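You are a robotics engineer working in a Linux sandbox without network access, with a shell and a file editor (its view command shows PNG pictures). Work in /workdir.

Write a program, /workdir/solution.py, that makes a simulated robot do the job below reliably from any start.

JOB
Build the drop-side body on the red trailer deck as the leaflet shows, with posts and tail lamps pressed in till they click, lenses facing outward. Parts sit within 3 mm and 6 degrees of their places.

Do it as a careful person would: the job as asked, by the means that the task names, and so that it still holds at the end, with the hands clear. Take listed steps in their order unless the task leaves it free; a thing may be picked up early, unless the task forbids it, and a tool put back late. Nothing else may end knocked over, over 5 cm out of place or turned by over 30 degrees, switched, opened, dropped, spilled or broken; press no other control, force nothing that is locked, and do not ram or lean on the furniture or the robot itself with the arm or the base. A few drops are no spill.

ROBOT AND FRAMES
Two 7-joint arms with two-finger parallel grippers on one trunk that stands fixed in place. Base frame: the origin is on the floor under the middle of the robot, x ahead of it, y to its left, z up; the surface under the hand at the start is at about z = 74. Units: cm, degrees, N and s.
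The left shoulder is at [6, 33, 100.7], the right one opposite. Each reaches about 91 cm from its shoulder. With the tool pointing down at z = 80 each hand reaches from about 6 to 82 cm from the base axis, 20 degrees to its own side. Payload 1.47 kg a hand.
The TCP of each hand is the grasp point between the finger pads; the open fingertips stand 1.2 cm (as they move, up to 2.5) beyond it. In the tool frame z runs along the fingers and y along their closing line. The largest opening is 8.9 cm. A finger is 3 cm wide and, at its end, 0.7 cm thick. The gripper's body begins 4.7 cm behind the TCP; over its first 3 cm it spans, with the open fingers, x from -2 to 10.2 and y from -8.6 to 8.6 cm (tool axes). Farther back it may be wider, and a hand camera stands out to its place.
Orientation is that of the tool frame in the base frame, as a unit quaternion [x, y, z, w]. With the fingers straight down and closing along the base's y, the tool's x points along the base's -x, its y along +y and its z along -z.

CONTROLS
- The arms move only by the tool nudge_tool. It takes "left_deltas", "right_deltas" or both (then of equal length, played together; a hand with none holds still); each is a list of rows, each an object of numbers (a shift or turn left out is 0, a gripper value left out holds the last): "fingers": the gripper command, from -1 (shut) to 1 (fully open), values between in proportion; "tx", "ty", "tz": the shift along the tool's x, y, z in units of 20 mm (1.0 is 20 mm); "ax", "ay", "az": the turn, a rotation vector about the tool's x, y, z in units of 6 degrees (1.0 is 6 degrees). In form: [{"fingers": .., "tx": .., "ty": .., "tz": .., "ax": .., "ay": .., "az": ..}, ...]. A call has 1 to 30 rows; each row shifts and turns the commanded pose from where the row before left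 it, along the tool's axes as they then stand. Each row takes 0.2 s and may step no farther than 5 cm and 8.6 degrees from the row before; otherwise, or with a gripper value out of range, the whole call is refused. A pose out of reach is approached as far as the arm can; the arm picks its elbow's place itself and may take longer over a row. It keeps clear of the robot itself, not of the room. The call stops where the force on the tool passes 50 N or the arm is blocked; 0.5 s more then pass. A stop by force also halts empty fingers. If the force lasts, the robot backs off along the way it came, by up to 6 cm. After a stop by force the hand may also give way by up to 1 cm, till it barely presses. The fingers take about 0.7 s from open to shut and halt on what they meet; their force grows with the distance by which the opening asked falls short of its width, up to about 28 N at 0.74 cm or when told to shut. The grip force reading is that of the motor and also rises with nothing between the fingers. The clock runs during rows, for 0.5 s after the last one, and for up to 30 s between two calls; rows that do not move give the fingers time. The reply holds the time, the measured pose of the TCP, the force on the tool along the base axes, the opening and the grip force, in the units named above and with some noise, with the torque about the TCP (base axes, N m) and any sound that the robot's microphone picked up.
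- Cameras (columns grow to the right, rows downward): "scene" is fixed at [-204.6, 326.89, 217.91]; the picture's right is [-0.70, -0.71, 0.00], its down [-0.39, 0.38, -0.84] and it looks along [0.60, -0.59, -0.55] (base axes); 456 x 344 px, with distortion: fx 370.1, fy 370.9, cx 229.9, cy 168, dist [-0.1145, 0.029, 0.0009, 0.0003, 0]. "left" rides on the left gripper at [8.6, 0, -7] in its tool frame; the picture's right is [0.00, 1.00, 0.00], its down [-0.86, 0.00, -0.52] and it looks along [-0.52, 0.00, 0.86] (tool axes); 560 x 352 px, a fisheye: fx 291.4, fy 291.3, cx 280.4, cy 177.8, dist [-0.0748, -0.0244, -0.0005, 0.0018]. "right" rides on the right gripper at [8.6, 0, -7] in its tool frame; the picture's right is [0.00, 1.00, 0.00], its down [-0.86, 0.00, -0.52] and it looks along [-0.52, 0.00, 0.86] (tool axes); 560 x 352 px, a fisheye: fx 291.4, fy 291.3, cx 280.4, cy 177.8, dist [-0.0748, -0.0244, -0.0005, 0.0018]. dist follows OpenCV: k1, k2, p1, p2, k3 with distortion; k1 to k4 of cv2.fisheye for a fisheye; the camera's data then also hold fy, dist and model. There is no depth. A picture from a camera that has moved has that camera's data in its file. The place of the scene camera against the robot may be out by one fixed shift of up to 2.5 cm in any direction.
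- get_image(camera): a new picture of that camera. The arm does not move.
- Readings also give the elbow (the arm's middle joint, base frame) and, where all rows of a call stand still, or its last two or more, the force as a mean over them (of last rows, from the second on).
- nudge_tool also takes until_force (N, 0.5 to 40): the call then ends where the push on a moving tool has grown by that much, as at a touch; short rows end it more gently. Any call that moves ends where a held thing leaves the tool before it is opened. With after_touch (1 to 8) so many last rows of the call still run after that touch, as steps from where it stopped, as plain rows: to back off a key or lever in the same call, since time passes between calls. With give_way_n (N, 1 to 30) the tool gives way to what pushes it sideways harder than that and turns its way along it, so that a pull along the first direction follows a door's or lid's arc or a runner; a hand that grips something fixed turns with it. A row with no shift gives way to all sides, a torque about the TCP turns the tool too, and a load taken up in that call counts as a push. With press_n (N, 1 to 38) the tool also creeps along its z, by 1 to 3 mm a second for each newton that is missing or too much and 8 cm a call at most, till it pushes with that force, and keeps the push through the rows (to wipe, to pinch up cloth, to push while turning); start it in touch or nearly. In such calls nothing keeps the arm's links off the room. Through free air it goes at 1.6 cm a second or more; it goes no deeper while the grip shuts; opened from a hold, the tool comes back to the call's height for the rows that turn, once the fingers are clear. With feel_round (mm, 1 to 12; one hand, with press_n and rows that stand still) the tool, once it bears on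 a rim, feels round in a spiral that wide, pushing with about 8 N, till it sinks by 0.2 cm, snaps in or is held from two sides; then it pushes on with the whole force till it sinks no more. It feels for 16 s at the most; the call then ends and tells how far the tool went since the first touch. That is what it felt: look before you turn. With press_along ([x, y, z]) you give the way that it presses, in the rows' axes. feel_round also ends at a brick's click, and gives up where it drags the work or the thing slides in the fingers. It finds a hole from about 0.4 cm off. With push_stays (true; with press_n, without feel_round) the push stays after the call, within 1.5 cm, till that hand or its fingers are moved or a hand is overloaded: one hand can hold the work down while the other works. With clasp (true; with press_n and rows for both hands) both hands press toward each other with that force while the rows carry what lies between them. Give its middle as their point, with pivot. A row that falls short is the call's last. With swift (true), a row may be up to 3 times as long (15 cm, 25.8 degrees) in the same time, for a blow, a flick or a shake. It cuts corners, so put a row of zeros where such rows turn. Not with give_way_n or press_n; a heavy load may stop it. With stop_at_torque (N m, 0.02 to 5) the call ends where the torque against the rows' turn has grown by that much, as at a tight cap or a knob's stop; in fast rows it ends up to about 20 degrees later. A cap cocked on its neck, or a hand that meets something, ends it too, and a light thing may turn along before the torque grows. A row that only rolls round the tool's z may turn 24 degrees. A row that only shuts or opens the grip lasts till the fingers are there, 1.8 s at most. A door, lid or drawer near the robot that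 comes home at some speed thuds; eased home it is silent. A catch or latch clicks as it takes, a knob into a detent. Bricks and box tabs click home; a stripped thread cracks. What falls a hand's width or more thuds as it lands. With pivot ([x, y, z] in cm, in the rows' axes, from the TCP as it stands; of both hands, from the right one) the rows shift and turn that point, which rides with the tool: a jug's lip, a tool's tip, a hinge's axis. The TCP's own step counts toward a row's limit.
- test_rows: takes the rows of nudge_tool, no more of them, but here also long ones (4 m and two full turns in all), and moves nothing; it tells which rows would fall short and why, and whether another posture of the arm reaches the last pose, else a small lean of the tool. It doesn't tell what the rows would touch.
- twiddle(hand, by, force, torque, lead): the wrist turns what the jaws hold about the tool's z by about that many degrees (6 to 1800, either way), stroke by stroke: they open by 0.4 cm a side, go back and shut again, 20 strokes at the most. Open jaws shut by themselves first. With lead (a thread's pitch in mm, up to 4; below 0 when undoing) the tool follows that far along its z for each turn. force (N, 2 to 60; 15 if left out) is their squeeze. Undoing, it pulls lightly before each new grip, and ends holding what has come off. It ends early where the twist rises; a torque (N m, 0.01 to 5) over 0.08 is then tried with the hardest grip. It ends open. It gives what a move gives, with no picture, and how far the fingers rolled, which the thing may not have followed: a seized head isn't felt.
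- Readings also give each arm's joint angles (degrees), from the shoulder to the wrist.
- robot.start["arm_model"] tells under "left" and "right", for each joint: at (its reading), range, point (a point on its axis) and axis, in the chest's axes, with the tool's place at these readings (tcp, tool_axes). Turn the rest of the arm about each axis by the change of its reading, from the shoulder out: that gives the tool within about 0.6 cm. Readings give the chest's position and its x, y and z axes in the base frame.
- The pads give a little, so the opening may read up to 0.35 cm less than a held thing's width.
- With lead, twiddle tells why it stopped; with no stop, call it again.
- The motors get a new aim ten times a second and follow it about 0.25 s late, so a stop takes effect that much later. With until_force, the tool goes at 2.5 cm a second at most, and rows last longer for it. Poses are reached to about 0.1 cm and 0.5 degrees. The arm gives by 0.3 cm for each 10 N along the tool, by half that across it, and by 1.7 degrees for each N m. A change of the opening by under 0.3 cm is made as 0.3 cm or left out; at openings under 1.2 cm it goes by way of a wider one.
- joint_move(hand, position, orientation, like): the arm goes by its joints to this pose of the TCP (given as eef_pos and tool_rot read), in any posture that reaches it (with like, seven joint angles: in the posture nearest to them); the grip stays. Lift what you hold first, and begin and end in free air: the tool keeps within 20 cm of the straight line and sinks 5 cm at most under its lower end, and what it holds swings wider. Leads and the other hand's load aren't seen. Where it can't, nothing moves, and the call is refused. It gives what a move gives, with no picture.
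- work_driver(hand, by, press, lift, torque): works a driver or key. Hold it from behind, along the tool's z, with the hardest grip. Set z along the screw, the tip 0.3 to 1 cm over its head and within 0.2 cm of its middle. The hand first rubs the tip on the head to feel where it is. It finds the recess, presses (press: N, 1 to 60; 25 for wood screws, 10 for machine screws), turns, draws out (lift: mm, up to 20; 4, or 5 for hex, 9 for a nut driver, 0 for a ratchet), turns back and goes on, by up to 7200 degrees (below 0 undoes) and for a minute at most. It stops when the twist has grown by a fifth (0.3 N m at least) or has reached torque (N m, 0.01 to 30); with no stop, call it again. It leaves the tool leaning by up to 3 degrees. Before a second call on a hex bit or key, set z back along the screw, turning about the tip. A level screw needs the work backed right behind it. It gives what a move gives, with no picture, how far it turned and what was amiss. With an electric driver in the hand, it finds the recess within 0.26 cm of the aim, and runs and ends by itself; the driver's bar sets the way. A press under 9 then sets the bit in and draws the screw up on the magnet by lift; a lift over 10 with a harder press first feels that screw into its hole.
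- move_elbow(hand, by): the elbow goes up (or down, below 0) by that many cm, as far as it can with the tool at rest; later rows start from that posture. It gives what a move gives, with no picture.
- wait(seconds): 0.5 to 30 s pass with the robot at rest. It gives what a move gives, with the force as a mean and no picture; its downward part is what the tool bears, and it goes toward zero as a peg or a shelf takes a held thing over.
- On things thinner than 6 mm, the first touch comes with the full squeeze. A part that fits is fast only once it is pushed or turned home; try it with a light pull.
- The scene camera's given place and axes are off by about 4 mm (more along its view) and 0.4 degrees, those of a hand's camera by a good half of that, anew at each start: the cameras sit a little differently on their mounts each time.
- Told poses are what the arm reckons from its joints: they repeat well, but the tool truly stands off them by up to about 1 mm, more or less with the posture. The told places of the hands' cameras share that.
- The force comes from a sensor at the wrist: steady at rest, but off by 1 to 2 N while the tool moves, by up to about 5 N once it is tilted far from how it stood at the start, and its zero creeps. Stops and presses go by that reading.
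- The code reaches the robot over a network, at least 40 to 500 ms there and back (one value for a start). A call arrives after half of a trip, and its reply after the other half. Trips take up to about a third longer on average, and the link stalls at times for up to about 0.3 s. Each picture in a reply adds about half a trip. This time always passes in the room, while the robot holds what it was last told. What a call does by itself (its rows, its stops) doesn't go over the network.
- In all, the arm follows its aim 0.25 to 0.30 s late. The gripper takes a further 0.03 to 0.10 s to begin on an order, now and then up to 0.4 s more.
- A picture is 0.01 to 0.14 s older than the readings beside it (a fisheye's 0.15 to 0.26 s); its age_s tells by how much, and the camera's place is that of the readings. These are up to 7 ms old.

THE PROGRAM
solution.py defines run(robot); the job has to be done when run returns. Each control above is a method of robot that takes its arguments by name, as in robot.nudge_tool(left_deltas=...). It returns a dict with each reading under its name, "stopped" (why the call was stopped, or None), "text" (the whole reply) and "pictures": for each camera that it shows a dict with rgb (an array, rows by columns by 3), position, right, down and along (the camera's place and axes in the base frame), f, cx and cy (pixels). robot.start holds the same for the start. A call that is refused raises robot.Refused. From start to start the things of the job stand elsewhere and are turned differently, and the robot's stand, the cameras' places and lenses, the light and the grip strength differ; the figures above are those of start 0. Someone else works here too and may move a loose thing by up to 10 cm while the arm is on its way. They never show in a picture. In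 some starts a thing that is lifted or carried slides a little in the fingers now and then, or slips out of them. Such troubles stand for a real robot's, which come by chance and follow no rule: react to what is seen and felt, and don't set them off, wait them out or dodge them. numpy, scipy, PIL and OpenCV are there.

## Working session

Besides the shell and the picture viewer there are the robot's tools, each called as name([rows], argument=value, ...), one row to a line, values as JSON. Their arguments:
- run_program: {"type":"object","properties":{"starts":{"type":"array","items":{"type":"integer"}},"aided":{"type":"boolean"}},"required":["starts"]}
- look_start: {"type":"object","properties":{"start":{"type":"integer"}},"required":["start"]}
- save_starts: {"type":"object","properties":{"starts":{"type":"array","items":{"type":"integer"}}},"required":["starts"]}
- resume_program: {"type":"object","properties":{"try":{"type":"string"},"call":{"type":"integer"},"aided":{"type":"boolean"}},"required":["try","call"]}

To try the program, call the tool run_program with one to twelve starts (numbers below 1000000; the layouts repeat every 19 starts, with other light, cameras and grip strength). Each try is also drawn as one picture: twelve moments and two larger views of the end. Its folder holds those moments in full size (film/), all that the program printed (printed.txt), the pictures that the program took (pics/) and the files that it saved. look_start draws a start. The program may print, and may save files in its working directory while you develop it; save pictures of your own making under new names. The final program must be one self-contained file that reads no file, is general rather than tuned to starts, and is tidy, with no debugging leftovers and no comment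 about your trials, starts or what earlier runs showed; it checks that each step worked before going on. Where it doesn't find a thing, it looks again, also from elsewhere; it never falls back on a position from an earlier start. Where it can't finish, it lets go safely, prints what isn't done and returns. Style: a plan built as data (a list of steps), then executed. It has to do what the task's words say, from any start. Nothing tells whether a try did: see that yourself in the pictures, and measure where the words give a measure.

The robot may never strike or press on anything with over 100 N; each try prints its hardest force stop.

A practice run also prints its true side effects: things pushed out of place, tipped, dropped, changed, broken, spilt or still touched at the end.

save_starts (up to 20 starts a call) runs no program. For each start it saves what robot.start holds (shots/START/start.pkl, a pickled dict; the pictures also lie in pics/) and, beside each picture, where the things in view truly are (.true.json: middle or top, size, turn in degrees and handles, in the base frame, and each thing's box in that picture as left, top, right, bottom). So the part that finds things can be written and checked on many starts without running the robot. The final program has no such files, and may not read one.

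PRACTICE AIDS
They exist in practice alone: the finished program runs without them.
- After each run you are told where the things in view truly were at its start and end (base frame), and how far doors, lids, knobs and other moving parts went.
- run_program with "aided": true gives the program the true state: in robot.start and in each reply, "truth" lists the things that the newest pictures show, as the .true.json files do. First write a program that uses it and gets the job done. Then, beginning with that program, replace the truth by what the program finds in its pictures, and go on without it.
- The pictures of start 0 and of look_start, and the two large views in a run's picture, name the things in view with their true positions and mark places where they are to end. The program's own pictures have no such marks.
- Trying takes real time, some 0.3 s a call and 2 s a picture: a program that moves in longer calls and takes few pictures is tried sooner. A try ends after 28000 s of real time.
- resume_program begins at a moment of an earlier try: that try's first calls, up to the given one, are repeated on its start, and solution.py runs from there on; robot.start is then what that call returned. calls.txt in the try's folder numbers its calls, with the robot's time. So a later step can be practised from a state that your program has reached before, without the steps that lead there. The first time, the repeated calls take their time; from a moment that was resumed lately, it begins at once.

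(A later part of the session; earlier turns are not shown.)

```bash
cd /workdir && cat src/30_vision.py; cat dev/y75.py dev/y76.py; cat dev/trace.py
```

```text
# ---------------------------------------------------------------- pictures

# For each colour: its log(R/G) and log(B/G), their spreads, and its least and greatest brightness
# against the table's.
PALETTE = {
    WOOD: (0.19, -0.29, 0.07, 0.10, 0.25, 3.0),
    BROWN: (0.36, -0.38, 0.10, 0.13, 0.15, 3.0),
    RED: (1.25, -0.08, 0.35, 0.17, 0.20, 3.0),
    AMBER: (0.50, -1.50, 0.17, 0.55, 0.55, 3.0),
    YELLOW: (0.22, -1.50, 0.11, 0.55, 0.45, 3.0),
    GREEN: (-0.75, -0.50, 0.30, 0.16, 0.20, 3.0),
    BLUE: (-0.50, 0.58, 0.22, 0.22, 0.20, 3.0),
    GREY: (-0.01, 0.00, 0.06, 0.07, 0.33, 3.0),
    WHITE: (0.02, -0.04, 0.05, 0.07, 0.65, 9.0),
    STEEL: (0.08, -0.07, 0.05, 0.06, 0.45, 9.0),
    BLACK: (0.10, -0.05, 0.25, 0.18, 0.00, 0.40),
}
TABLE_TINT = np.array([1.21, 1.0, 0.75])


def camera_pose(picture):
    axes = np.array([picture["right"], picture["down"], picture["along"]]).T
    return pose(picture["position"], Rotation.from_matrix(axes).as_matrix())


def white_balance(rgb):
    """The gains that give the wooden table, which fills most of the picture, its usual tint."""
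    sample = rgb[5:200, 100:460].reshape(-1, 3) + 1.0
    a, b = np.log(sample[:, 0] / sample[:, 1]), np.log(sample[:, 2] / sample[:, 1])
    wood = (np.abs(a - 0.19) < 0.17) & (np.abs(b + 0.29) < 0.17) & (sample[:, 1] > 50)
    return TABLE_TINT / np.exp([np.median(a[wood]), 0, np.median(b[wood])]) if wood.sum() > 3000 else np.ones(3)


def tint_error(seen, expected):
    """How far a tint is off; being still more vivid than a vivid colour hardly counts."""
    error = seen - expected
    return np.where(error * expected > 0, 0.3 * error, error) if abs(expected) > 0.55 else error


class View:
    """One picture of a hand camera, with the pose of the tool from which it was taken."""

    def __init__(self, hand, picture, tool, mount, balance, opening=8.9):
        self.hand, self.tool, self.mount, self.opening = hand, tool, mount, opening
        self.focal = np.array([picture["f"], picture["fy"]])
        self.centre = np.array([picture["cx"], picture["cy"]])
        self.dist = np.asarray(picture["dist"], float)
        self.image = (picture["rgb"] * balance).astype(np.float32)

    @property
    def camera(self):
        return self.tool @ self.mount

    @property
    def eye(self):
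        return self.camera[:3, 3]

    @cached_property
    def fingers(self):
        return Solids.of(finger_pieces(self.opening)).at(self.tool)

    @cached_property
    def coarse_rays(self):
        height, width = self.image.shape[:2]
        return self.rays(np.stack(np.meshgrid(np.arange(2, width, 4), np.arange(2, height, 4)), axis=-1))

    def render(self, solids):
        """Maps of the range and the colour that these solids and the hand's own fingers would show."""
        ranges, colours, _ = Solids.join([solids, self.fingers]).cast(self.eye, self.coarse_rays.reshape(-1, 3))
        return [cv2.resize(values.reshape(self.coarse_rays.shape[:2]).astype(np.float32), self.image.shape[1::-1],
                           interpolation=cv2.INTER_NEAREST) for values in (ranges, colours)]

    def shows(self, point):
        ray = point - self.eye
        return self.pixels(point)[1] and self.fingers.cast(self.eye, unit(ray)[None])[0][0] > np.linalg.norm(ray)

    def _stretch(self, angle):
        return 1 + np.polyval(np.r_[self.dist[::-1], 0], angle * angle)

    def pixels(self, points):
        """Where points of the base frame lie in the picture, and whether they lie well inside it."""
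        local = carry(inverse(self.camera), points)
        radius = np.hypot(local[..., 0], local[..., 1]) + 1e-9
        angle = np.arctan2(radius, local[..., 2])
        pixels = self.centre + self.focal * local[..., :2] * (angle * self._stretch(angle) / radius)[..., None]
        height, width = self.image.shape[:2]
        inside = (angle < 1.03) & (pixels > 4).all(axis=-1) & (pixels < (width - 5, height - 5)).all(axis=-1)
        return pixels, inside

    def rays(self, pixels):
        """The unit directions, in the base frame, in which these pixels look."""
        flat = (pixels - self.centre) / self.focal
        bent = np.linalg.norm(flat, axis=-1) + 1e-9
        angle = bent.copy()
        for _ in range(10):
            angle = bent / self._stretch(angle)
        local = np.concatenate([flat * (np.sin(angle) / bent)[..., None], np.cos(angle)[..., None]], axis=-1)
        return local @ self.camera[:3, :3].T

    def likeness(self, colour):
        """A map of how well each pixel agrees with a colour, from 0 to 1."""
        return self._likenesses[colour] / np.float32(255)

    @cached_property
    def _likenesses(self):
        smooth = cv2.GaussianBlur(self.image, (0, 0), 0.9)
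        logs = np.log(smooth + 6)
        a, b = logs[..., 0] - logs[..., 1], logs[..., 2] - logs[..., 1]
        value = smooth.max(axis=2)
        wood = (np.abs(a - 0.19) < 0.1) & (np.abs(b + 0.29) < 0.12) & (value > 45)
        level = float(np.median(value[wood])) if wood.sum() > 2000 else 120.0
        grain = (2.0 / (smooth.mean(axis=2) + 6)) ** 2
        maps = np.empty((ANY + 1,) + a.shape, np.float32)
        for colour, (a0, b0, sa, sb, darkest, brightest) in PALETTE.items():
            off = tint_error(a, a0) ** 2 / (sa * sa + grain) + tint_error(b, b0) ** 2 / (sb * sb + grain)
            lit = np.clip((value / level - darkest) / 0.1 + 1, 0, 1)
            lit *= np.clip((brightest - value / level) / 0.15 + 1, 0, 1)
            maps[colour] = lit / (1 + (off / 4) ** 2)
        maps[HOLE] = np.clip((0.75 - value / level) / 0.3, 0, 1)
        maps[STEEL] = maps[[STEEL, GREY, WHITE]].max(axis=0)
        maps[ANY] = 0.6
        return np.rint(255 * maps).astype(np.uint8)

    def shades(self, pixels):
        """The logarithm of the brightness at a table of pixels."""
        return np.log(cv2.remap(self.image.sum(axis=2), pixels.astype(np.float32), None, cv2.INTER_LINEAR) + 20)

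    def agreement(self, colours, pixels):
        """How well these pixels agree with these colours, from 0 to 1."""
        height, width = self.image.shape[:2]
        column = np.clip(np.rint(pixels[..., 0]).astype(int), 0, width - 1)
        row = np.clip(np.rint(pixels[..., 1]).astype(int), 0, height - 1)
        return self._likenesses[colours, row, column] / 255


@dataclass
class Edges:
    """The points of a model's edges that a view should show, with the colours on their two sides."""
    points: np.ndarray
    ways: np.ndarray
    before: np.ndarray
    after: np.ndarray
    weights: np.ndarray


def expected_edges(view, shape, T, others):
    """The edges of a shape at pose T that the view shows clear of other edges."""
    eye, focal = view.eye, view.focal[0]
    points, ways = carry(T, shape.edge_points), shape.edge_ways @ T[:3, :3].T
    on_axis = shape.edge_radii > 0
    middles, axes, radii = points[on_axis], ways[on_axis], shape.edge_radii[on_axis, None]
    aside = np.cross(middles - eye, axes)
    sine = np.minimum(radii / np.linalg.norm(aside, axis=1, keepdims=True), 1)
    middles, aside = middles + radii * sine * np.cross(unit(aside), axes), unit(aside) * radii * np.sqrt(1 - sine ** 2)
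    order = np.r_[np.nonzero(~on_axis)[0], np.tile(np.nonzero(on_axis)[0], 2)]
    points, ways = np.vstack([points[~on_axis], middles + aside, middles - aside]), ways[order]
    steps, sharp = shape.edge_steps[order], shape.edge_radii[order] == 0
    ranges = np.linalg.norm(points - eye, axis=1)
    rays = (points - eye) / ranges[:, None]
    across = np.cross(rays, ways)
    length = focal * steps * np.linalg.norm(across, axis=1) / ranges
    stride = np.maximum(1, (3.0 / (length + 1e-6)).astype(int))
    keep = view.pixels(points)[1] & (np.arange(len(points)) // 4 % stride == 0) & (stride < 12)
    scene = Solids.join([shape.solids.at(T), others])
    keep[keep] = scene.cast(eye, rays[keep])[0] > ranges[keep] - 0.08
    points, ways, rays, across = points[keep], ways[keep], rays[keep], unit(across[keep])
    sides = [scene.cast(eye, unit(rays + offset / focal * across))[1:] for offset in (-2.6, -0.4, 0.4, 2.6)]
    (c0, n0), (c1, n1), (c2, n2), (c3, n3) = sides
    flat = ((n0 * n1).sum(axis=1) > 0.9) & ((n2 * n3).sum(axis=1) > 0.9)
    crease = sharp[keep] & (c1 == c2) & ((n1 * n2).sum(axis=1) < 0.5) & flat & ~np.isin(c1, (BLACK, HOLE, STEEL, ANY))
    alike = np.isin(c1, (BLACK, HOLE)) & np.isin(c2, (BLACK, HOLE))
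    good = (c0 == c1) & (c2 == c3) & ((c1 != c2) | crease) & ~alike
    weights = np.minimum(length * stride, 5.0)[keep] / 5.0 * np.where(crease, 0.4, 1.0)
    back = inverse(T)
    return Edges(carry(back, points[good]), ways[good] @ T[:3, :3], c1[good], c2[good], weights[good])


def match_edges(view, edges, T, reach):
    """Looks across each expected edge for the real one, up to reach pixels off.

    Returns the rays to the edges found, and how much each is to be trusted (0 to 1).
    """
    points, ways = carry(T, edges.points), edges.ways @ T[:3, :3].T
    pixels = view.pixels(points)[0]
    along = unit(view.pixels(points + 0.01 * ways)[0] - pixels)
    across = np.c_[-along[:, 1], along[:, 0]]
    steps = np.arange(-2 * int(reach) - 6, 2 * int(reach) + 7) / 2
    line = (pixels[:, None] + steps[None, :, None] * across[:, None]).astype(np.float32)
    profile = sum(cv2.remap(view.image, line + (offset * along[:, None]).astype(np.float32), None,
                            cv2.INTER_LINEAR, borderMode=cv2.BORDER_REPLICATE) for offset in (-1.5, 0, 1.5)) / 3
    jump = (profile[:, 8:-4] + profile[:, 9:-3] - profile[:, 4:-8] - profile[:, 3:-9]) / 2
    level = (profile[:, 8:-4] + profile[:, 4:-8]).mean(axis=2) / 2 + 25
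    shade = jump.mean(axis=2, keepdims=True)
    strength = np.sqrt(shade[..., 0] ** 2 + ((jump - shade) ** 2).sum(axis=2)) / level
    fits = ((0.15 + view.agreement(edges.before[:, None], line[:, 1:-11]))
            * (0.15 + view.agreement(edges.after[:, None], line[:, 11:-1]))) / 1.3
    peak = np.zeros(strength.shape, bool)
    peak[:, 1:-1] = (strength[:, 1:-1] >= strength[:, :-2]) & (strength[:, 1:-1] > strength[:, 2:])
    worth = peak * fits * np.clip((strength - 0.05) / 0.2, 0, 1)
    best = (worth * np.exp(-0.7 * (steps[6:-6] / reach) ** 2)).argmax(axis=1)
    rows = np.arange(len(best))
    window = profile[rows[:, None], best[:, None] + np.arange(1, 12)]
    low, high = window[:, :2].mean(axis=1), window[:, -2:].mean(axis=1)
    share = np.einsum("nkc,nc->nk", window[:, 1:-1] - low[:, None], high - low)
    share /= ((high - low) ** 2).sum(axis=1)[:, None] + 1e-6
    offset = steps[6:-6][best] + np.clip(0.5 * (0.5 - share).sum(axis=1), -1, 1)
    return view.rays(pixels + offset[:, None] * across), np.sqrt(worth[rows, best])


def edge_errors(view, edges, T, rays):
    """The misfit of each edge in pixels, and its gradient for a shift of the edge's point."""
    points = carry(T, edges.points)
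    offsets = points - view.eye
    slope = unit(np.cross(rays, edges.ways @ T[:3, :3].T)) * view.focal[0]
    slope /= np.linalg.norm(offsets, axis=1)[:, None]
    return (slope * offsets).sum(axis=1), slope, points


def twist_slopes(frame, slope, points):
    """The gradient of the misfits for a twist of the points in the given frame."""
    slope, arm = slope @ frame[:3, :3], carry(inverse(frame), points)
    return np.c_[slope, np.radians(np.cross(arm, slope))]


@dataclass
class Fit:
    """A pose of a shape, and how well the pictures bear it out."""
    T: np.ndarray
    support: float = 0.0  # the share of the expected edges that were found in place
    amount: float = 0.0   # how much edge was expected
    merit: float = 0.0    # how well edges and colours agree together

    def good(self, support=0.45, amount=6.0):
        return self.support >= support and self.amount >= amount

    def doubted(self, factor):
        return replace(self, merit=factor * self.merit)


def fit_shape(shape, guess, freedom, sights, reaches=(6, 3, 2), pivot=None):
    """Refines the pose of a shape from its edges.

    sights lists (view, other solids).  freedom gives the spread of the guess along and about the
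    axes of pivot, a frame that rides with the shape.
    """
    pivot = np.eye(4) if pivot is None else pivot
    freedom, state = np.maximum(np.asarray(freedom, float), 1e-4), np.zeros(6)
    T, found, amount = guess, 0.0, 0.0
    for reach in reaches:
        matched = []
        for view, others in sights:
            edges = expected_edges(view, shape, T, others)
            if len(edges.points):
                matched.append((view, edges) + match_edges(view, edges, T, reach))
        for scale in (0.5 * reach, 0.35 * reach, 0.25 * reach):
            normal, pull, found, amount = np.diag(freedom ** -2), -state / freedom ** 2, 0.0, 0.0
            for view, edges, rays, trust in matched:
                error, slope, points = edge_errors(view, edges, T, rays)
                slopes = twist_slopes(T @ pivot, slope, points)
                weight = edges.weights * trust / (1 + (error / scale) ** 2) ** 2
                normal += slopes.T @ (slopes * weight[:, None])
                pull -= slopes.T @ (weight * error)
                found += float(edges.weights @ (np.minimum(1.5 * trust, 1) * (np.abs(error) < 1.2)))
                amount += float(edges.weights.sum())
            state = state + np.linalg.solve(normal, pull)
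            T = guess @ pivot @ twist(state) @ inverse(pivot)
    return Fit(T, found / max(amount, 1e-6), amount)
from lib2 import *
KINDS={k.name:k for k in (DECK,COMB,POST_BLOCK,BOW_RACK,POLE_REST,LEAFLET,TOOLBOX,LAMP,EXTINGUISHER,LAMP_BLOCK,POST,BOW,POLE,SIDE_PANEL,TAILGATE,HEADBOARD)}
for i in (55,59):
    v=ldv('/workdir/runs/043_start112/v_%03d.pkl'%i)
    n,T=[(n,T) for n,T,p in v.things if p=='Arm'][0]; K=KINDS[n]
    o=Solids.join([TABLE,v.fingers,Solids.of(finger_pieces(v.partner[1])+housing_pieces()).at(v.partner[0])]+[KINDS[n].shape.solids.at(t) for n,t,p in v.things if t is not T])
    pivot=inverse(T)@v.partner[0]; print(pivot[:3,3])
    R=[]
    for x,z in itertools.product((-1.6,-.8,0,.8,1.6),(-1.8,-1.2,-.6,0,.6)):
        for sw in range(-28,29,7):
            f=fit_shape(K.shape,T@pivot@shift(x,0,z)@turn(y=sw)@inverse(pivot),SLIDING,[(v,o)],(9,5,3,2),pivot)
            R.append((f.support,f.amount,colour_agreement(K.shape,f.T,[(v,o)])[0],x,z,sw,*six_of(inverse(T@pivot)@f.T@pivot)[[0,2,4]]))
    R=np.array(sorted(R,reverse=True)); print(R[:8]); m=(R[:,3]==0)&(R[:,4]==0)|(abs(R[:,3])==.8)&(R[:,4]==.6); print(R[m][:3])
from lib2 import *
KINDS={k.name:k for k in (DECK,COMB,POST_BLOCK,BOW_RACK,POLE_REST,LEAFLET,TOOLBOX,LAMP,EXTINGUISHER,LAMP_BLOCK,POST,BOW,POLE,SIDE_PANEL,TAILGATE,HEADBOARD)}
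for run,i in (('041_start87',50),('043_start112',55),('043_start112',59)):
    v=ldv('/workdir/runs/%s/v_%03d.pkl'%(run,i))
    n,T=[(n,T) for n,T,p in v.things if p=='Arm'][0]; K=KINDS[n]
    o=Solids.join([TABLE,v.fingers,Solids.of(finger_pieces(v.partner[1])+housing_pieces()).at(v.partner[0])]+[KINDS[n].shape.solids.at(t) for n,t,p in v.things if t is not T])
    pivot=inverse(T)@v.partner[0]
    class S(Scout):
        def sight(s,view,thing): return view,o
    class Bn:
        def shape_of(s,t): return t.kind.shape
    s=S(Bn(),None); part=Thing(K,T); t=time.time()
    f=s.refit(v,part,SLIDING,pivot,(12,8,5,3,2)); print(n,six_of(inverse(T@pivot)@f.T@pivot),f.support)
    sw=[s.refit(v,part,SLIDING,pivot,(9,5,3,2),shift(x,0,z)@turn(y=swing)) for x in (-1,0,1) for z in (-2.4,-1.6,-.8,0,.8) for swing in np.arange(-35,36,55/K.shape.radius)]
    b=sorted([f for f in sw if s.is_there(v,part,f,.45)],key=lambda f:-f.support)
    for f in b[:3]: print('  ',six_of(inverse(T@pivot)@f.T@pivot),f.support)
    print(len(sw),time.time()-t)


import pickle, time, traceback, os
np.set_printoptions(precision=2,suppress=True,linewidth=190)
LOG=open('log.txt','w',buffering=1); T0=time.time(); COUNT={'call':0,'pic':0}; CTX={}
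def log(*a): print(*a,file=LOG)
def f2(v): return '['+' '.join('%.2f'%x for x in v)+']'
def wrap(cls,name,before=None,after=None):
    raw=cls.__dict__[name] if isinstance(cls,type) else globals()[name]; old=raw.__func__ if isinstance(raw,staticmethod) else raw
    def new(*a,**k):
        c=before(*a,**k) if before else None
        r=old(*a,**k)
        if after: after(r,c,*a,**k)
        return r
    if isinstance(cls,type): setattr(cls,name,staticmethod(new) if isinstance(raw,staticmethod) else new)
    else: globals()[name]=new
def _call(self,control,**arguments):
    COUNT['call']+=1
    try: reply=control(**arguments)
    except self.robot.Refused as e: log('   REFUSED',self.hand,str(e)[:200]); raise
    CTX['reply']=reply
    try: _oldcall(self,lambda **k:reply)
    except Trouble: state(self,'DROP',self.T); raise
_oldcall=Arm._call; Arm._call=_call
def brief(t): return (t or '').replace('the force on the tool changed by as much as was asked; the commanded pose now lies on the row\'s line, as far along as the tool got','UF').replace(' hand)',')').replace('the commanded pose','cp')[:230]
def state(a,tag,goal):
    r=CTX.get('reply',{}); log('   #%d t%.0f'%(COUNT['call'],r.get('clock',0)),a.hand[0],tag,f2(a.T[:3,3]),'e',f2(a.T[:3,3]-goal[:3,3]),'%.1f'%angle_between(a.T,goal),'F',np.round(np.array(r.get(a.hand+'_wrist_force',[0,0,0])),0),'w%.2f'%a.opening,brief(a.stopped),r.get('heard') or '')
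wrap(Arm,'slide',lambda a,*t,**k:a.aim,lambda r,c,a,*t,**k:state(a,'slide'+''.join(' %s%s'%(n[0],v) for n,v in k.items() if n in('until_force','press_n')),t[-1] if t else c))
wrap(Arm,'swing',None,lambda r,c,a,t,*x:state(a,'swing' if r else 'SWINGFAIL',t))
wrap(Arm,'set_fingers',None,lambda r,c,a,o:state(a,'fing%.1f'%o,a.aim))
def _look(r,c,a):
    COUNT['call']+=1; COUNT['pic']+=1; r.name='%03d'%COUNT['pic']; d=dict(r.__dict__); d['image']=r.image.astype(np.float16); b=CTX.get('bench')
    if b: d['things']=[(t.kind.name,t.T,type(t.parent).__name__) for t in b.things if not t.lost]; d['truth']=CTX.get('truth'); d['grip']=a.grip and a.grip.tool; d['partner']=(a.partner.T,a.partner.opening)
    pickle.dump(d,open('v_%s.pkl'%r.name,'wb')); log('   #%d look'%COUNT['call'],a.hand[0],r.name)
wrap(Arm,'look',None,_look)
class Spy:
    def __init__(s,r): s.r=r
    def __getattr__(s,k): return getattr(s.r,k)
    def get_image(s,**k):
        r=s.r.get_image(**k); CTX['truth']=r.get('truth'); return r
wrap(Scout,'refit',None,lambda f,c,s,view,thing,freedom,pivot,*a,**k:None if k or len(a)>1 else log('  fit',thing.kind.name,f2(six_of(inverse(thing.T@pivot)@f.T@pivot)),'%.2f %.0f'%(f.support,f.amount)))
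wrap(None,'search',None,lambda f,c,cm,shape,rests,colours,*a,**k:log('  search',' '.join('%.2f'%x.merit for x in f[:3]),np.round(carry(f[0].T,shape.centre),1)) if f and not a else None)
wrap(Scout,'refit_load',lambda s,v,a,*x:a.load.T@a.grip.tool,lambda r,c,s,v,a,*x:log('  fit load',f2(six_of(inverse(c)@a.load.T@a.grip.tool)),'0.00 0'))
_sos=Scout.sightings_on_seat
def _sos2(s,part,views):
    for v,f in _sos(s,part,views):
        log('  inspect',part.kind.name,'%.2f %.0f'%(f.support,f.amount),f2(six_of(inverse(part.T)@f.T))); yield v,f
Scout.sightings_on_seat=_sos2
wrap(Scout,'inspect',lambda s:log('INSPECT'))
wrap(Builder,'lift',None,lambda r,c,*a:r or log('  STUCK'))
wrap(Scout,'misfit',None,lambda r,c,*a:log('  misfit %.2f %.1f'%r))
wrap(Scout,'find_again',lambda s,t:log('  FIND AGAIN',t.kind.name))
def _snap(tag):
    b=CTX['bench']; idx={id(t):i for i,t in enumerate(b.things)}
    pickle.dump(dict(things=[(t.kind.name,t.local,t.parent.hand if isinstance(t.parent,Arm) else idx.get(id(t.parent)),None if t.seat is None else [(i,j) for i,st in enumerate(PLAN) for j,s in enumerate(st.seats) if s is t.seat][0]) for t in b.things],clutter=b.clutter,voxels=CTX['builder'].scout.clutter.__dict__,
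        arms=[(a.mount,a.aim,a.balance,None if a.grip is None else a.load.kind.grips.index(a.grip),a.told_mount) for a in b.arms],start=CTX['start'],dragged=CTX['builder'].dragged,extra=[(t.lost,t.socket and (idx[id(t.socket[0])],t.socket[1])) for t in b.things]),open('s_%04d.pkl'%COUNT['call'],'wb'))
for _n in('take','offer','rest','drag','sweep','seat'):
    wrap(Builder,_n,(lambda n:lambda s,p,m:log('%s %s %s lean %.0f at %s real %.0f'%(n.upper(),p.kind.name,m.arm.hand,np.degrees(np.arccos(np.clip(-(m.place@m.grip.tool)[2,2],-1,1))),f2(m.place[:3,3]),time.time()-T0)))(_n))
wrap(Builder,'next_moves',lambda s,*a:(_snap(''),log('== resume at',COUNT['call'])))
wrap(Scout,'find_again',lambda s,*a:(_snap(''),log('== resume at',COUNT['call'])))
wrap(Builder,'insert',None,lambda r,c,arm,goal,*a:log('  inserted',r,f2(arm.T[:3,3]-goal[:3,3])))
_oldinit=Trouble.__init__
def _tinit(self,*a): log('  TROUBLE',*a); _oldinit(self,*a)
Trouble.__init__=_tinit
def _init(r,c,s,robot):
    CTX['bench']=s.bench; CTX['builder']=s
wrap(Builder,'__init__',None,_init)
KINDS={k.name:k for k in (DECK,COMB,POST_BLOCK,BOW_RACK,POLE_REST,LEAFLET,TOOLBOX,LAMP,EXTINGUISHER,LAMP_BLOCK,POST,BOW,POLE,SIDE_PANEL,TAILGATE,HEADBOARD)}
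_run=run
def _loud(f):
    def g(*a,**k):
        try: return f(*a,**k)
        except (Trouble,Impasse): raise
        except Exception: log(traceback.format_exc()); print(traceback.format_exc()[-600:]); raise
    return g
Builder.carry_out=_loud(Builder.carry_out)
def run(robot):
    if 'arm_model' in robot.start and robot.start['clock']<0.01:
        CTX['start']={k:({h:{q:(x[::64,::64] if q=='rgb' else x) for q,x in p.items()} for h,p in v.items()} if k=='pictures' else v) for k,v in robot.start.items()}
    else:
        d=pickle.load(open(open('/workdir/dev/resume.txt').read().strip(),'rb')); CTX['start']=d['start']; now=robot.start; real=robot
        class Rb:
            start=d['start']
            def __getattr__(s,k): return getattr(real,k)
        robot=Rb()
        def restore(self,views):
            b=self.bench; b.clutter=d['clutter']; self.clutter=Clutter.__new__(Clutter); self.clutter.__dict__.update(d['voxels']); b.things=[Thing(KINDS[n],l) for n,l,_,_ in d['things']]; b.deck=b.things[0]; CTX['builder'].dragged=d['dragged']
            for t,(_,_,p,seat) in zip(b.things,d['things']):
                t.parent=None if p is None else b.arms[HANDS.index(p)] if isinstance(p,str) else b.things[p]; t.seat=None if seat is None else PLAN[seat[0]].seats[seat[1]]
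                if isinstance(p,str): t.parent.load=t
            for t,(lost,so) in zip(b.things,d['extra']): t.lost=lost; t.socket=so and (b.things[so[0]],so[1]); t.strayed=lost or (t.kind is BOW and t.parent is None)
            for a,(m,aim,bal,g,tm) in zip(b.arms,d['arms']):
                a.read(now); a.mount,a.aim,a.balance,a.told_mount=m,aim,bal,tm; a.grip=None if g is None else a.load.kind.grips[g]
            COUNT['call']=int(open('/workdir/dev/resume.txt').read().strip()[-8:-4])
        Scout.survey=restore
    try: _run(Spy(robot))
    except Exception: log(traceback.format_exc()); print(traceback.format_exc()[-600:])
    import resource; log('END real %.0f cpu %.0f mem %d'%(time.time()-T0,time.process_time(),resource.getrusage(resource.RUSAGE_SELF).ru_maxrss/1024))

if os.path.exists('/workdir/dev/drop.txt'):
    import random
    DROP=eval(open('/workdir/dev/drop.txt').read()); RND=random.Random()
    def _let_fall(arm,why):
        log('FORCED DROP',arm.load.kind.name,why,f2(arm.load.centre)); arm.load.fallen=getattr(arm.load,'fallen',0)+1
        arm._play([{'fingers':float(min(1,2*(arm.opening+1.0)/WIDE_OPEN-1))},{'tz':0.}]); part=arm.load; arm.load=arm.grip=None; part.lose(); raise Trouble('forced drop')
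    _swing=Arm.swing
    def swing(arm,target,q,*x):
        part=arm.load
        if part is not None and not getattr(part,'fallen',0) and RND.random()<DROP.get(part.kind.name,0):
            s=RND.random()*1.15-.15; h=arm.joints+s*(q-arm.joints)
            if s>0: _swing(arm,arm.kinematics.forward(h[None])[0][0],h)
            _let_fall(arm,'swing %.2f'%s)
        return _swing(arm,target,q,*x)
    Arm.swing=swing
    _take=Builder.take
    def take(s,part,move):
        _take(s,part,move)
        if not getattr(part,'fallen',0) and part.socket and RND.random()<DROP.get(part.kind.name,0)*.3: _let_fall(move.arm,'lift')
    Builder.take=take
    _carry=Builder.carry_out
    def carry_out(s,step):
        while True:
            try: return _carry(s,step)
            except Impasse as e:
                log('GIVE UP',e); s.stand_back()
                loose=[t for t in s.bench.things if t.kind is step.kind and t.seat is None]; t=max(loose,key=lambda t:(t.lost,t.parent is None))
                if t.lost: t.put(shift(0,300,0),None)
                t.seat=s.open_seats(step)[0]
                for o in s.bench.things: o.lost=False
    Builder.carry_out=carry_out
def _found(r,c,s,t):
    s.pilot; tr=[x for x in CTX.get('truth') or [] if t.kind.name.split()[-1] in x['name']]
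    x=min(tr,key=lambda x:np.linalg.norm(x['centre']-t.centre)) if tr else None
    log('  FOUND',f2(t.centre),'up',f2(t.T[2,:3]),type(t.parent).__name__,'truth',x and (f2(x['centre']-t.centre),x['tilt']))
wrap(Scout,'find_again',None,_found)
if os.path.exists('/workdir/dev/limit.txt'):
    LEFT=[int(open('/workdir/dev/limit.txt').read())]
    def _count(r,c,*a):
        LEFT[0]-=1
        if LEFT[0]<=0: raise Impasse('dev limit')
    wrap(Builder,'fit_part',None,_count)
def _tru(t):
    tr=[x for x in CTX.get('truth') or [] if t.kind.name.split()[-1] in x['name']]
    x=min(tr,key=lambda x:np.linalg.norm(x['centre']-t.centre)) if tr else None
    return '' if x is None else 'truth-belief %s'%f2((x['centre']-t.centre)@t.T[:3,:3])
wrap(Scout,'confirm_from_side',lambda s,a:(a.load,a.load.T,a.load.centre),lambda r,c,s,a:log('  SIDE',f2((c[0].centre-c[2])@c[1][:3,:3]),'%.1f'%angle_between(c[1],c[0].T),_tru(c[0])))

if os.path.exists('/workdir/dev/knock.txt'):
    import random
    KNOCK=eval(open('/workdir/dev/knock.txt').read())
    def _knock(r,c,s,steps,sh):
        step=r
        for after,name in list(KNOCK):
            if step.kind.name==after:
                KNOCK.remove((after,name)); b=s.bench; part=[t for t in b.things if t.kind.name==name and t.seat is not None][0]; seat=part.seat
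                log('KNOCK',name); part.seat=None; ms=plan_moves(b,part,[seat])
                if not ms: part.seat=seat; log('  cannot'); continue
                arm=ms[0].arm; s.take(part,ms[0]); spot=Router(b,part,[]).free_spots; spot=[p for p in spot if p[2]<75] or spot; rnd=random.Random()
                goal=moved(arm.aim,spot[0]+(rnd.uniform(-2,2),rnd.uniform(-2,2),part.kind.shape.radius*.5+5)-part.centre)
                with suppress(Trouble): s.pilot.travel(arm,goal)
                arm.load=arm.grip=None; arm.set_fingers(arm.opening+1.5); arm.slide(moved(arm.aim,8*UP))
                part.put(b.deck.T@seat,b.deck); part.local=part.seat=seat; part.socket=(b.deck,seat); r.strayed=True
    wrap(Builder,'fit_part',None,_knock)
```

```bash
cd /workdir && grep -n "def colour_agreement" -A32 src/35_search.py; cat dev/lib2.py; for r in 117 118 119 120 121; do echo == $r; grep -n -B4 "is not in its place" runs/044_start$r/log.txt | head -24; done
```

```text
148:def colour_agreement(shape, T, sights):
149-    """How well the faces of a shape show their colours, and how many cm2 of them are in sight."""
150-    total = area = 0.0
151-    for view, others in sights:
152-        points, eye = carry(T, shape.face_points), view.eye
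153-        pixels, inside = view.pixels(points)
154-        rays = unit(points - eye)
155-        facing = -(rays * (shape.face_normals @ T[:3, :3].T)).sum(axis=1)
156-        keep = inside & (facing > 0.1) & (shape.face_colours != ANY)
157-        keep &= np.arange(len(keep)) % (1 + keep.sum() // 400) == 0
158-        met = Solids.join([shape.solids.at(T), others]).cast(eye, rays[keep])[0]
159-        keep[keep] = met > np.linalg.norm(points[keep] - eye, axis=1) - 0.05
160-        weights = (facing * shape.face_areas)[keep]
161-        total += float(weights @ view.agreement(shape.face_colours[keep], pixels[keep]))
162-        area += float(weights.sum())
163-    return total / (area + 1e-6), area
164-
165-
166-def uprightness(kind, T, sights):
167-    """Above 0 if a panel's dark markings lie as they should at this pose, below 0 if it is upside down."""
168-    lines = np.array([(x, 0.3, z + aside)
169-                      for x in np.linspace(-6, 6, 61) for z in kind.marks for aside in (-0.3, 0, 0.3)])
170-    contrasts = []
171-    for view, others in sights:
172-        eye = view.eye
173-        front = T @ BOTH_SIDES[int(carry(inverse(T), eye)[1] < 0)]
174-        points = np.array([carry(front, lines), carry(front @ UPSIDE_DOWN, lines)])
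175-        (pixels, inside), rays = view.pixels(points), points - eye
176-        free = others.cast(eye, unit(rays).reshape(-1, 3))[0].reshape(2, -1) > np.linalg.norm(rays, axis=2) - 0.1
177-        clear = (inside & free & (unit(rays) @ front[:3, 1] < -0.45)).reshape(2, -1, 3).all(axis=(0, 2))
178-        shades = view.shades(pixels)
179-        contrasts += list(((shades[0] - shades[1]).reshape(-1, 3) @ (0.5, -1, 0.5))[clear])
180-    return np.sum(contrasts) / (len(contrasts) + 30)
import glob,pickle,sys,time,json
sys.path.insert(0,'/workdir/dev')
import und
from und import load,save,grid
for _f in sorted(glob.glob('/workdir/src/*.py')): exec(compile(open(_f).read(),_f,'exec'))
np.set_printoptions(precision=2,suppress=True,linewidth=190)
def ldv(f):
    v=View.__new__(View); d=load(f); d={k:x for k,x in d.items() if k not in('fingers','clear','likeness')}; v.__dict__.update(d); v.image=v.image.astype(np.float32); return v
CAL=load('/workdir/dev/cal19b.pkl')
def views_of(s):
    d=glob.glob(f'/workdir/runs/01[12]_start{s}')[0]; vs=[ldv(f) for f in sorted(glob.glob(d+'/v_*.pkl'))]
    for v in vs: v.mount=CAL[s][1][v.hand]
    return vs
def tt(n,s):
    out=[]
    for c in('left','right','scene'):
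        for t in json.load(open(f'/workdir/shots/{s}/pics/000_{c}.true.json'))['things']:
            if t['name']==n and not any(np.allclose(t['centre'],o['centre']) for o in out): out.append(t)
    return out
def show(v,box=None,s=2,g=.75,marks=None):
    im=(255*np.clip(v.image/255,0,1)**g).astype(np.uint8)
    im=cv2.resize(im,None,fx=s,fy=s,interpolation=cv2.INTER_CUBIC)
    for pts,c in marks or []:
        px,ins=v.pixels(pts)
        for p in px[ins]:
            x,y=np.rint((p+.5)*s-.5).astype(int); im[y:y+1+(s>=2),x:x+1+(s>=2)]=c
    if box is not None:
        if len(box)==3:
            c=v.pixels(np.array(box[0],float))[0]; x=int(np.clip(c[0]-box[1]/2,0,560-box[1])); y=int(np.clip(c[1]-box[2]/2,0,352-box[2])); box=(x,y,x+box[1],y+box[2])
        im=im[int(box[1]*s):int(box[1]*s)+int((box[3]-box[1])*s),int(box[0]*s):int(box[0]*s)+int((box[2]-box[0])*s)]
    im=np.ascontiguousarray(im[::-1,::-1]); cv2.putText(im,str(getattr(v,'name','')),(5,16),0,0.55,(255,255,0),1); return im
def edge_marks(view,shape,T,others):
    e=expected_edges(view,shape,T,others)
    if not len(e.points): return []
    rays,trust=match_edges(view,e,T,2); err=edge_errors(view,e,T,rays)[0]; ok=(trust>.3)&(abs(err)<1.2); P=carry(T,e.points)
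    return [(P[ok],(0,255,0)),(P[~ok],(255,0,255))]
def tile(ims,cols,out='/workdir/v/a.png'):
    h=max(i.shape[0] for i in ims); w=max(i.shape[1] for i in ims); M=np.zeros(((len(ims)+cols-1)//cols*h,cols*w,3),np.uint8)
    for k,i in enumerate(ims): M[k//cols*h:k//cols*h+i.shape[0],k%cols*w:k%cols*w+i.shape[1]]=i
    save(out,M)
def rect(view,F,ur,vr,ppc,gamma=1.0):
    a=np.arange(ur[0],ur[1],1/ppc); b=np.arange(vr[0],vr[1],1/ppc)
    P=F[:3,3]+a[None,:,None]*F[:3,0]+b[:,None,None]*F[:3,1]
    m=view.pixels(P)[0].astype(np.float32)
    im=cv2.remap(view.image,m,None,cv2.INTER_CUBIC); im=(255*np.clip(im/255,0,1)**gamma).astype(np.uint8)
    return grid(im,ur,vr,ppc)
def edge_table(shape,sights,minn=8):
    """sights: (view, T, others)"""
    rows={}
    for v,T,o in sights:
        e=expected_edges(v,shape,T,o)
        if not len(e.points): continue
        r,tr=match_edges(v,e,T,3); err,sl,_=edge_errors(v,e,T,r); sl=sl@T[:3,:3]
        for p,w,r,s,t in zip(e.points,e.ways,err,sl,tr):
            if t<.3 or abs(r)>3: continue
            a=int(np.argmax(abs(w))); k=(a,)+tuple(np.round(np.delete(p,a),2)); rows.setdefault(k,[]).append(np.r_[np.delete(s,a),r])
    for k in sorted(rows):
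        A=np.array(rows[k])
        if len(A)<minn: continue
        d=-np.linalg.solve(A[:,:2].T@A[:,:2]+np.eye(2)*50,A[:,:2].T@A[:,2]); print('xyz'[k[0]],np.array(k[1:]),len(A),'->',np.array(k[1:])+d)
def campose(pic): return camera_pose(pic)
def toolpose(st,h): return pose(st[h+'_eef_pos'],Rotation.from_quat(st[h+'_tool_rot']).as_matrix())
def V(n,h,run='005_start3'):
    st=load('/workdir/shots/3/start.pkl'); M=inverse(toolpose(st,h))@campose(st['pictures'][h]); pic=load(f'/workdir/runs/{run}/snap_{n}.pkl')['pic']
    v=View(h,pic,campose(pic)@inverse(M),load('/workdir/dev/cal3.pkl')[0][h],white_balance(st['pictures'][h]['rgb'])); v.name=n; return v
def oth(v,extra=[]): return Solids.join([TABLE,v.fingers]+extra)
def smooth_support(shape,T,v,o):
    e=expected_edges(v,shape,T,o)
    if not len(e.points): return 0,0
    r,tr=match_edges(v,e,T,3); err=edge_errors(v,e,T,r)[0]
    return float(e.weights@(np.minimum(1.5*tr,1)/(1+(err/.8)**2))),float(e.weights.sum())
def tune(make,par,groups,free,steps=(.08,.04,.02),fixed=()):
    """groups: [ [T, views, extra] ]; coordinate descent over the sizes"""
    def cost(par,keep=False):
        S,off=make(**par); a=b=0
        for g in groups:
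            sights=[(v,oth(v,g[2])) for v in g[1]]; T0=g[0]@off
            T=fit_shape(S,T0,free,sights,(3,2),level_pivot(S,T0)).T
            if keep: g.append(T) if len(g)==3 else g.__setitem__(3,T)
            for v,o in sights: x,y=smooth_support(S,T,v,o); a+=x; b+=y
        return a/b
    best=cost(par); print('start %.3f'%best)
    for st in steps:
        for k in par:
            if k in fixed: continue
            for d in(st,-st):
                moved_=False
                while True:
                    q=dict(par); q[k]=round(par[k]+d,3); c=cost(q)
                    if c>best+.001: best,par,moved_=c,q,True
                    else: break
                if moved_: break
        print('%.3f'%best,par)
    cost(par,True); return make(**par)[0]
KINDS={k.name:k for k in (DECK,COMB,POST_BLOCK,BOW_RACK,POLE_REST,LEAFLET,TOOLBOX,LAMP,EXTINGUISHER,LAMP_BLOCK,POST,BOW,POLE,SIDE_PANEL,TAILGATE,HEADBOARD)}
import re
def seats_of(run):
    """(kind, first view, rim heights, final height, check view)"""
    out=[]; cur=None
    for l in open(run+'/log.txt'):
        if re.match(r'[A-Z]{3,} ',l):
            cur=None
            if l.startswith('SEAT'): cur=dict(kind=re.match(r'SEAT (.*?) (left|right)',l).group(1),views=[],fit=None,h=[],fin=None,lean=int(l.split('lean ')[1].split()[0])); out.append(cur)
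        elif cur is not None:
            if 'FIND AGAIN' in l: cur=None
            elif ' look ' in l: cur['views'].append(int(l.split()[-1]))
            elif l.startswith('  fit') and cur['fit'] is None: cur['fit']=[float(x) for x in re.search(r'\[(.*?)\]',l).group(1).split()]
            elif 'inserted' in l and cur['fin'] is None: cur['fin']=float(l.split()[-1][:-1]); cur['ok']='True' in l
            elif 'misfit' in l: cur['check']=cur['views'][-1]
    return [c for c in out if c['views']]
def others_in(v,T): return Solids.join([TABLE,v.fingers]+[KINDS[m].shape.solids.at(t) for m,t,p in v.things if t is not T])
def snap(run,call,start=None):
    d=load(f'/workdir/runs/{run}/s_{call:04d}.pkl')
    class Rb: start=load(f"/workdir/shots/{int(run.split('start')[1])%19}/start.pkl")
    Rb.start.update({k:v for k,v in d['start'].items() if k!='pictures'})
    B=Builder(Rb); b=B.bench; b.clutter=d['clutter']; b.things=[Thing(KINDS[n],l) for n,l,_,_ in d['things']]; b.deck=b.things[0]
    for t,(_,_,p,seat) in zip(b.things,d['things']):
        t.parent=None if p is None else b.arms[HANDS.index(p)] if isinstance(p,str) else b.things[p]; t.seat=None if seat is None else PLAN[seat[0]].seats[seat[1]]
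        if isinstance(p,str): t.parent.load=t
    for t,(lost,so) in zip(b.things,d['extra']): t.lost=lost; t.socket=so and (b.things[so[0]],so[1])
    for a,(m,aim,bal,g,tm) in zip(b.arms,d['arms']):
        a.mount,a.aim,a.T=m,aim,aim; a.joints=a.kinematics.solve(aim)[0][0]; a.grip=None if g is None else a.load.kind.grips[g]
        if a.grip: a.opening=a.grip.width
    return B
def desc(r):
    o=''
    for m in r:
        t=m.place@m.grip.tool; o+=f"{m.act[0]}{m.arm.hand[0].upper()}{np.degrees(np.arccos(np.clip(-t[2,2],-1,1))):.0f}"; st=strains(m.arm,t)[0]; o+=(f'({st:.0f})' if st>8 else '')+'-'
    return o[:-1]
== 117
402-   #274 t613 l swing [44.69 -12.70 93.64] e [0.07 -0.03 0.01] 0.1 F [ 0. -0.  0.] w8.87  
403-   #275 look l 048
404-  fit deck [-0.13 0.07 -0.02 -0.03 -0.00 -0.39] 0.85 793
405-  fit side panel [0.00 0.09 -0.03 1.22 0.17 -0.07] 0.84 78
406:  TROUBLE the side panel is not in its place
--
505-   #330 t748 l swing [61.15 2.59 93.54] e [-0.03 -0.03 -0.05] 0.2 F [ 0. -0. -1.] w8.87  
506-   #331 look l 060
507-  fit deck [0.01 0.06 0.05 -0.04 -0.01 -0.02] 0.83 616
508-  fit side panel [-0.00 0.07 0.01 0.57 0.05 -0.14] 0.88 81
509:  TROUBLE the side panel is not in its place
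--
609-   #384 t862 l swing [45.17 3.43 93.57] e [0.00 0.01 -0.02] 0.2 F [-1.  0.  0.] w8.87  
610-   #385 look l 072
611-  fit deck [-0.02 -0.07 0.04 -0.02 -0.01 0.15] 0.82 812
612-  fit side panel [-0.00 0.07 -0.03 1.01 0.02 0.24] 0.86 81
613:  TROUBLE the side panel is not in its place
--
668-   #413 t922 l swing [45.12 3.36 93.60] e [-0.04 -0.04 -0.05] 0.3 F [-0.  0.  0.] w8.87  
669-   #414 look l 080
670-  fit deck [0.02 -0.03 -0.02 0.01 0.02 0.19] 0.82 811
671-  fit side panel [-0.00 0.05 -0.04 0.92 -0.05 0.01] 0.82 81
672:  TROUBLE the side panel is not in its place
--
== 118
369-   #251 t530 l swing [62.32 7.30 93.13] e [0.04 -0.02 0.01] 0.2 F [ 0. -1. -0.] w8.88  
370-   #252 look l 045
371-  fit deck [-0.02 -0.16 -0.01 -0.02 -0.01 -0.08] 0.84 746
372-  fit side panel [0.00 -0.08 -0.05 -0.80 -0.08 0.10] 0.79 80
373:  TROUBLE the side panel is not in its place
--
422-   #281 t590 l swing [62.42 7.10 93.06] e [0.03 -0.09 0.03] 0.2 F [-0. -0. -0.] w8.88  
423-   #282 look l 053
424-  fit deck [-0.12 0.02 0.11 -0.06 -0.05 -0.20] 0.87 753
425-  fit side panel [0.00 -0.10 -0.03 -0.94 -0.18 -0.28] 0.82 80
426:  TROUBLE the side panel is not in its place
--
480-   #315 t662 l swing [62.40 7.14 93.05] e [-0.03 -0.00 0.03] 0.2 F [ 0. -1. -0.] w8.88  
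481-   #316 look l 061
482-  fit deck [-0.22 0.10 0.09 -0.05 -0.03 -0.06] 0.87 758
483-  fit side panel [-0.00 -0.12 -0.04 -1.28 0.00 -0.11] 0.83 81
484:  TROUBLE the side panel is not in its place
--
566-   #361 t748 l swing [62.25 7.31 93.00] e [0.01 -0.01 -0.01] 0.2 F [-0. -1.  0.] w8.88  
567-   #362 look l 074
568-  fit deck [0.01 -0.08 0.12 -0.08 -0.04 -0.17] 0.86 750
569-  fit side panel [0.00 -0.15 -0.04 -1.40 0.00 -0.06] 0.85 80
570:  TROUBLE the side panel is not in its place
--
== 119
441-   #299 t694 l slide u7 [36.73 -21.93 93.40] e [-0.05 -0.01 0.02] 0.2 F [-0. -0. -1.] w8.88  
442-   #300 look l 057
443-  fit deck [0.08 -0.05 -0.04 -0.01 -0.00 0.13] 0.82 752
444-  fit side panel [-0.00 0.06 -0.06 0.92 -0.12 -0.17] 0.76 80
445:  TROUBLE the side panel is not in its place
--
504-   #336 t781 l slide u7 [36.84 -21.95 93.33] e [-0.00 -0.04 -0.00] 0.1 F [ 0. -0. -1.] w8.88  
505-   #337 look l 066
506-  fit deck [0.01 -0.06 0.00 -0.02 -0.01 0.02] 0.79 752
507-  fit side panel [0.00 0.12 -0.04 1.33 -0.02 -0.03] 0.78 80
508:  TROUBLE the side panel is not in its place
--
566-   #372 t865 l slide u7 [36.82 -21.90 93.33] e [-0.01 -0.00 0.01] 0.3 F [ 0. -1. -1.] w8.88  
567-   #373 look l 075
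568-  fit deck [0.03 -0.06 0.01 -0.03 -0.04 -0.01] 0.82 747
569-  fit side panel [-0.00 0.08 -0.05 1.01 0.02 -0.09] 0.75 80
570:  TROUBLE the side panel is not in its place
--
628-   #408 t950 l slide u7 [36.85 -21.95 93.36] e [0.01 -0.05 0.05] 0.3 F [ 1. -0. -1.] w8.88  
629-   #409 look l 084
630-  fit deck [0.01 -0.06 0.00 -0.02 -0.02 0.08] 0.81 758
631-  fit side panel [0.00 0.09 -0.06 1.15 -0.08 -0.16] 0.79 80
632:  TROUBLE the side panel is not in its place
--
== 120
353-   #241 t520 l swing [63.51 8.09 93.64] e [0.07 0.06 -0.01] 0.2 F [ 0. -0.  0.] w8.88  
354-   #242 look l 043
355-  fit deck [-0.11 -0.12 -0.01 -0.01 -0.01 -0.05] 0.88 630
356-  fit side panel [-0.00 -0.09 -0.07 -1.37 0.08 0.05] 0.85 87
357:  TROUBLE the side panel is not in its place
--
433-   #284 t603 l swing [63.40 8.03 93.74] e [-0.01 0.00 0.03] 0.2 F [ 0. -0.  0.] w8.88  
434-   #285 look l 056
435-  fit deck [-0.01 -0.10 -0.07 0.04 0.00 -0.02] 0.86 624
436-  fit side panel [0.00 -0.06 -0.04 -0.71 -0.03 -0.46] 0.89 65
437:  TROUBLE the side panel is not in its place
--
492-   #318 t670 l swing [63.42 7.95 93.58] e [0.05 -0.03 -0.02] 0.3 F [ 0. -0.  0.] w8.88  
493-   #319 look l 064
494-  fit deck [-0.02 0.02 0.02 -0.01 -0.02 0.07] 0.84 632
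495-  fit side panel [-0.00 -0.12 -0.03 -1.08 -0.03 -0.19] 0.82 87
496:  TROUBLE the side panel is not in its place
--
545-   #348 t737 l swing [63.32 8.04 93.68] e [-0.03 0.02 -0.02] 0.1 F [ 0. -0.  0.] w8.88  
546-   #349 look l 072
547-  fit deck [0.02 -0.02 -0.04 0.02 -0.00 0.33] 0.86 624
548-  fit side panel [0.00 -0.06 -0.03 -0.85 -0.02 -0.04] 0.84 88
549:  TROUBLE the side panel is not in its place
--
== 121
516-   #346 t780 l swing [53.62 -5.68 93.98] e [-0.02 -0.00 -0.07] 0.1 F [-0.  1. -1.] w8.89  
517-   #347 look l 067
518-  fit deck [-0.02 -0.11 -0.03 -0.00 -0.02 0.13] 0.84 752
519-  fit side panel [0.00 -0.07 -0.09 -1.36 -0.04 0.01] 0.80 81
520:  TROUBLE the side panel is not in its place
--
567-   #374 t842 l swing [53.60 -5.75 93.97] e [0.03 0.05 -0.02] 0.3 F [-1.  0. -1.] w8.89  
568-   #375 look l 075
569-  fit deck [0.06 -0.02 0.04 -0.02 -0.00 0.07] 0.82 757
570-  fit side panel [-0.00 -0.13 -0.02 -1.31 0.02 0.07] 0.79 81
571:  TROUBLE the side panel is not in its place
--
621-   #405 t913 l swing [53.67 -5.69 93.99] e [0.03 0.01 -0.02] 0.2 F [ 0.  1. -1.] w8.89  
622-   #406 look l 083
623-  fit deck [0.00 -0.09 -0.03 -0.01 -0.02 0.10] 0.84 754
624-  fit side panel [0.00 -0.07 -0.06 -1.06 -0.04 -0.17] 0.75 80
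625:  TROUBLE the side panel is not in its place
--
672-   #433 t969 l swing [53.53 -5.84 94.01] e [0.01 -0.02 -0.00] 0.1 F [-1.  1. -1.] w8.89  
673-   #434 look l 091
674-  fit deck [0.12 0.11 0.01 -0.01 0.00 -0.03] 0.84 769
675-  fit side panel [0.00 -0.10 -0.06 -1.26 0.05 0.07] 0.78 80
676:  TROUBLE the side panel is not in its place
--
```

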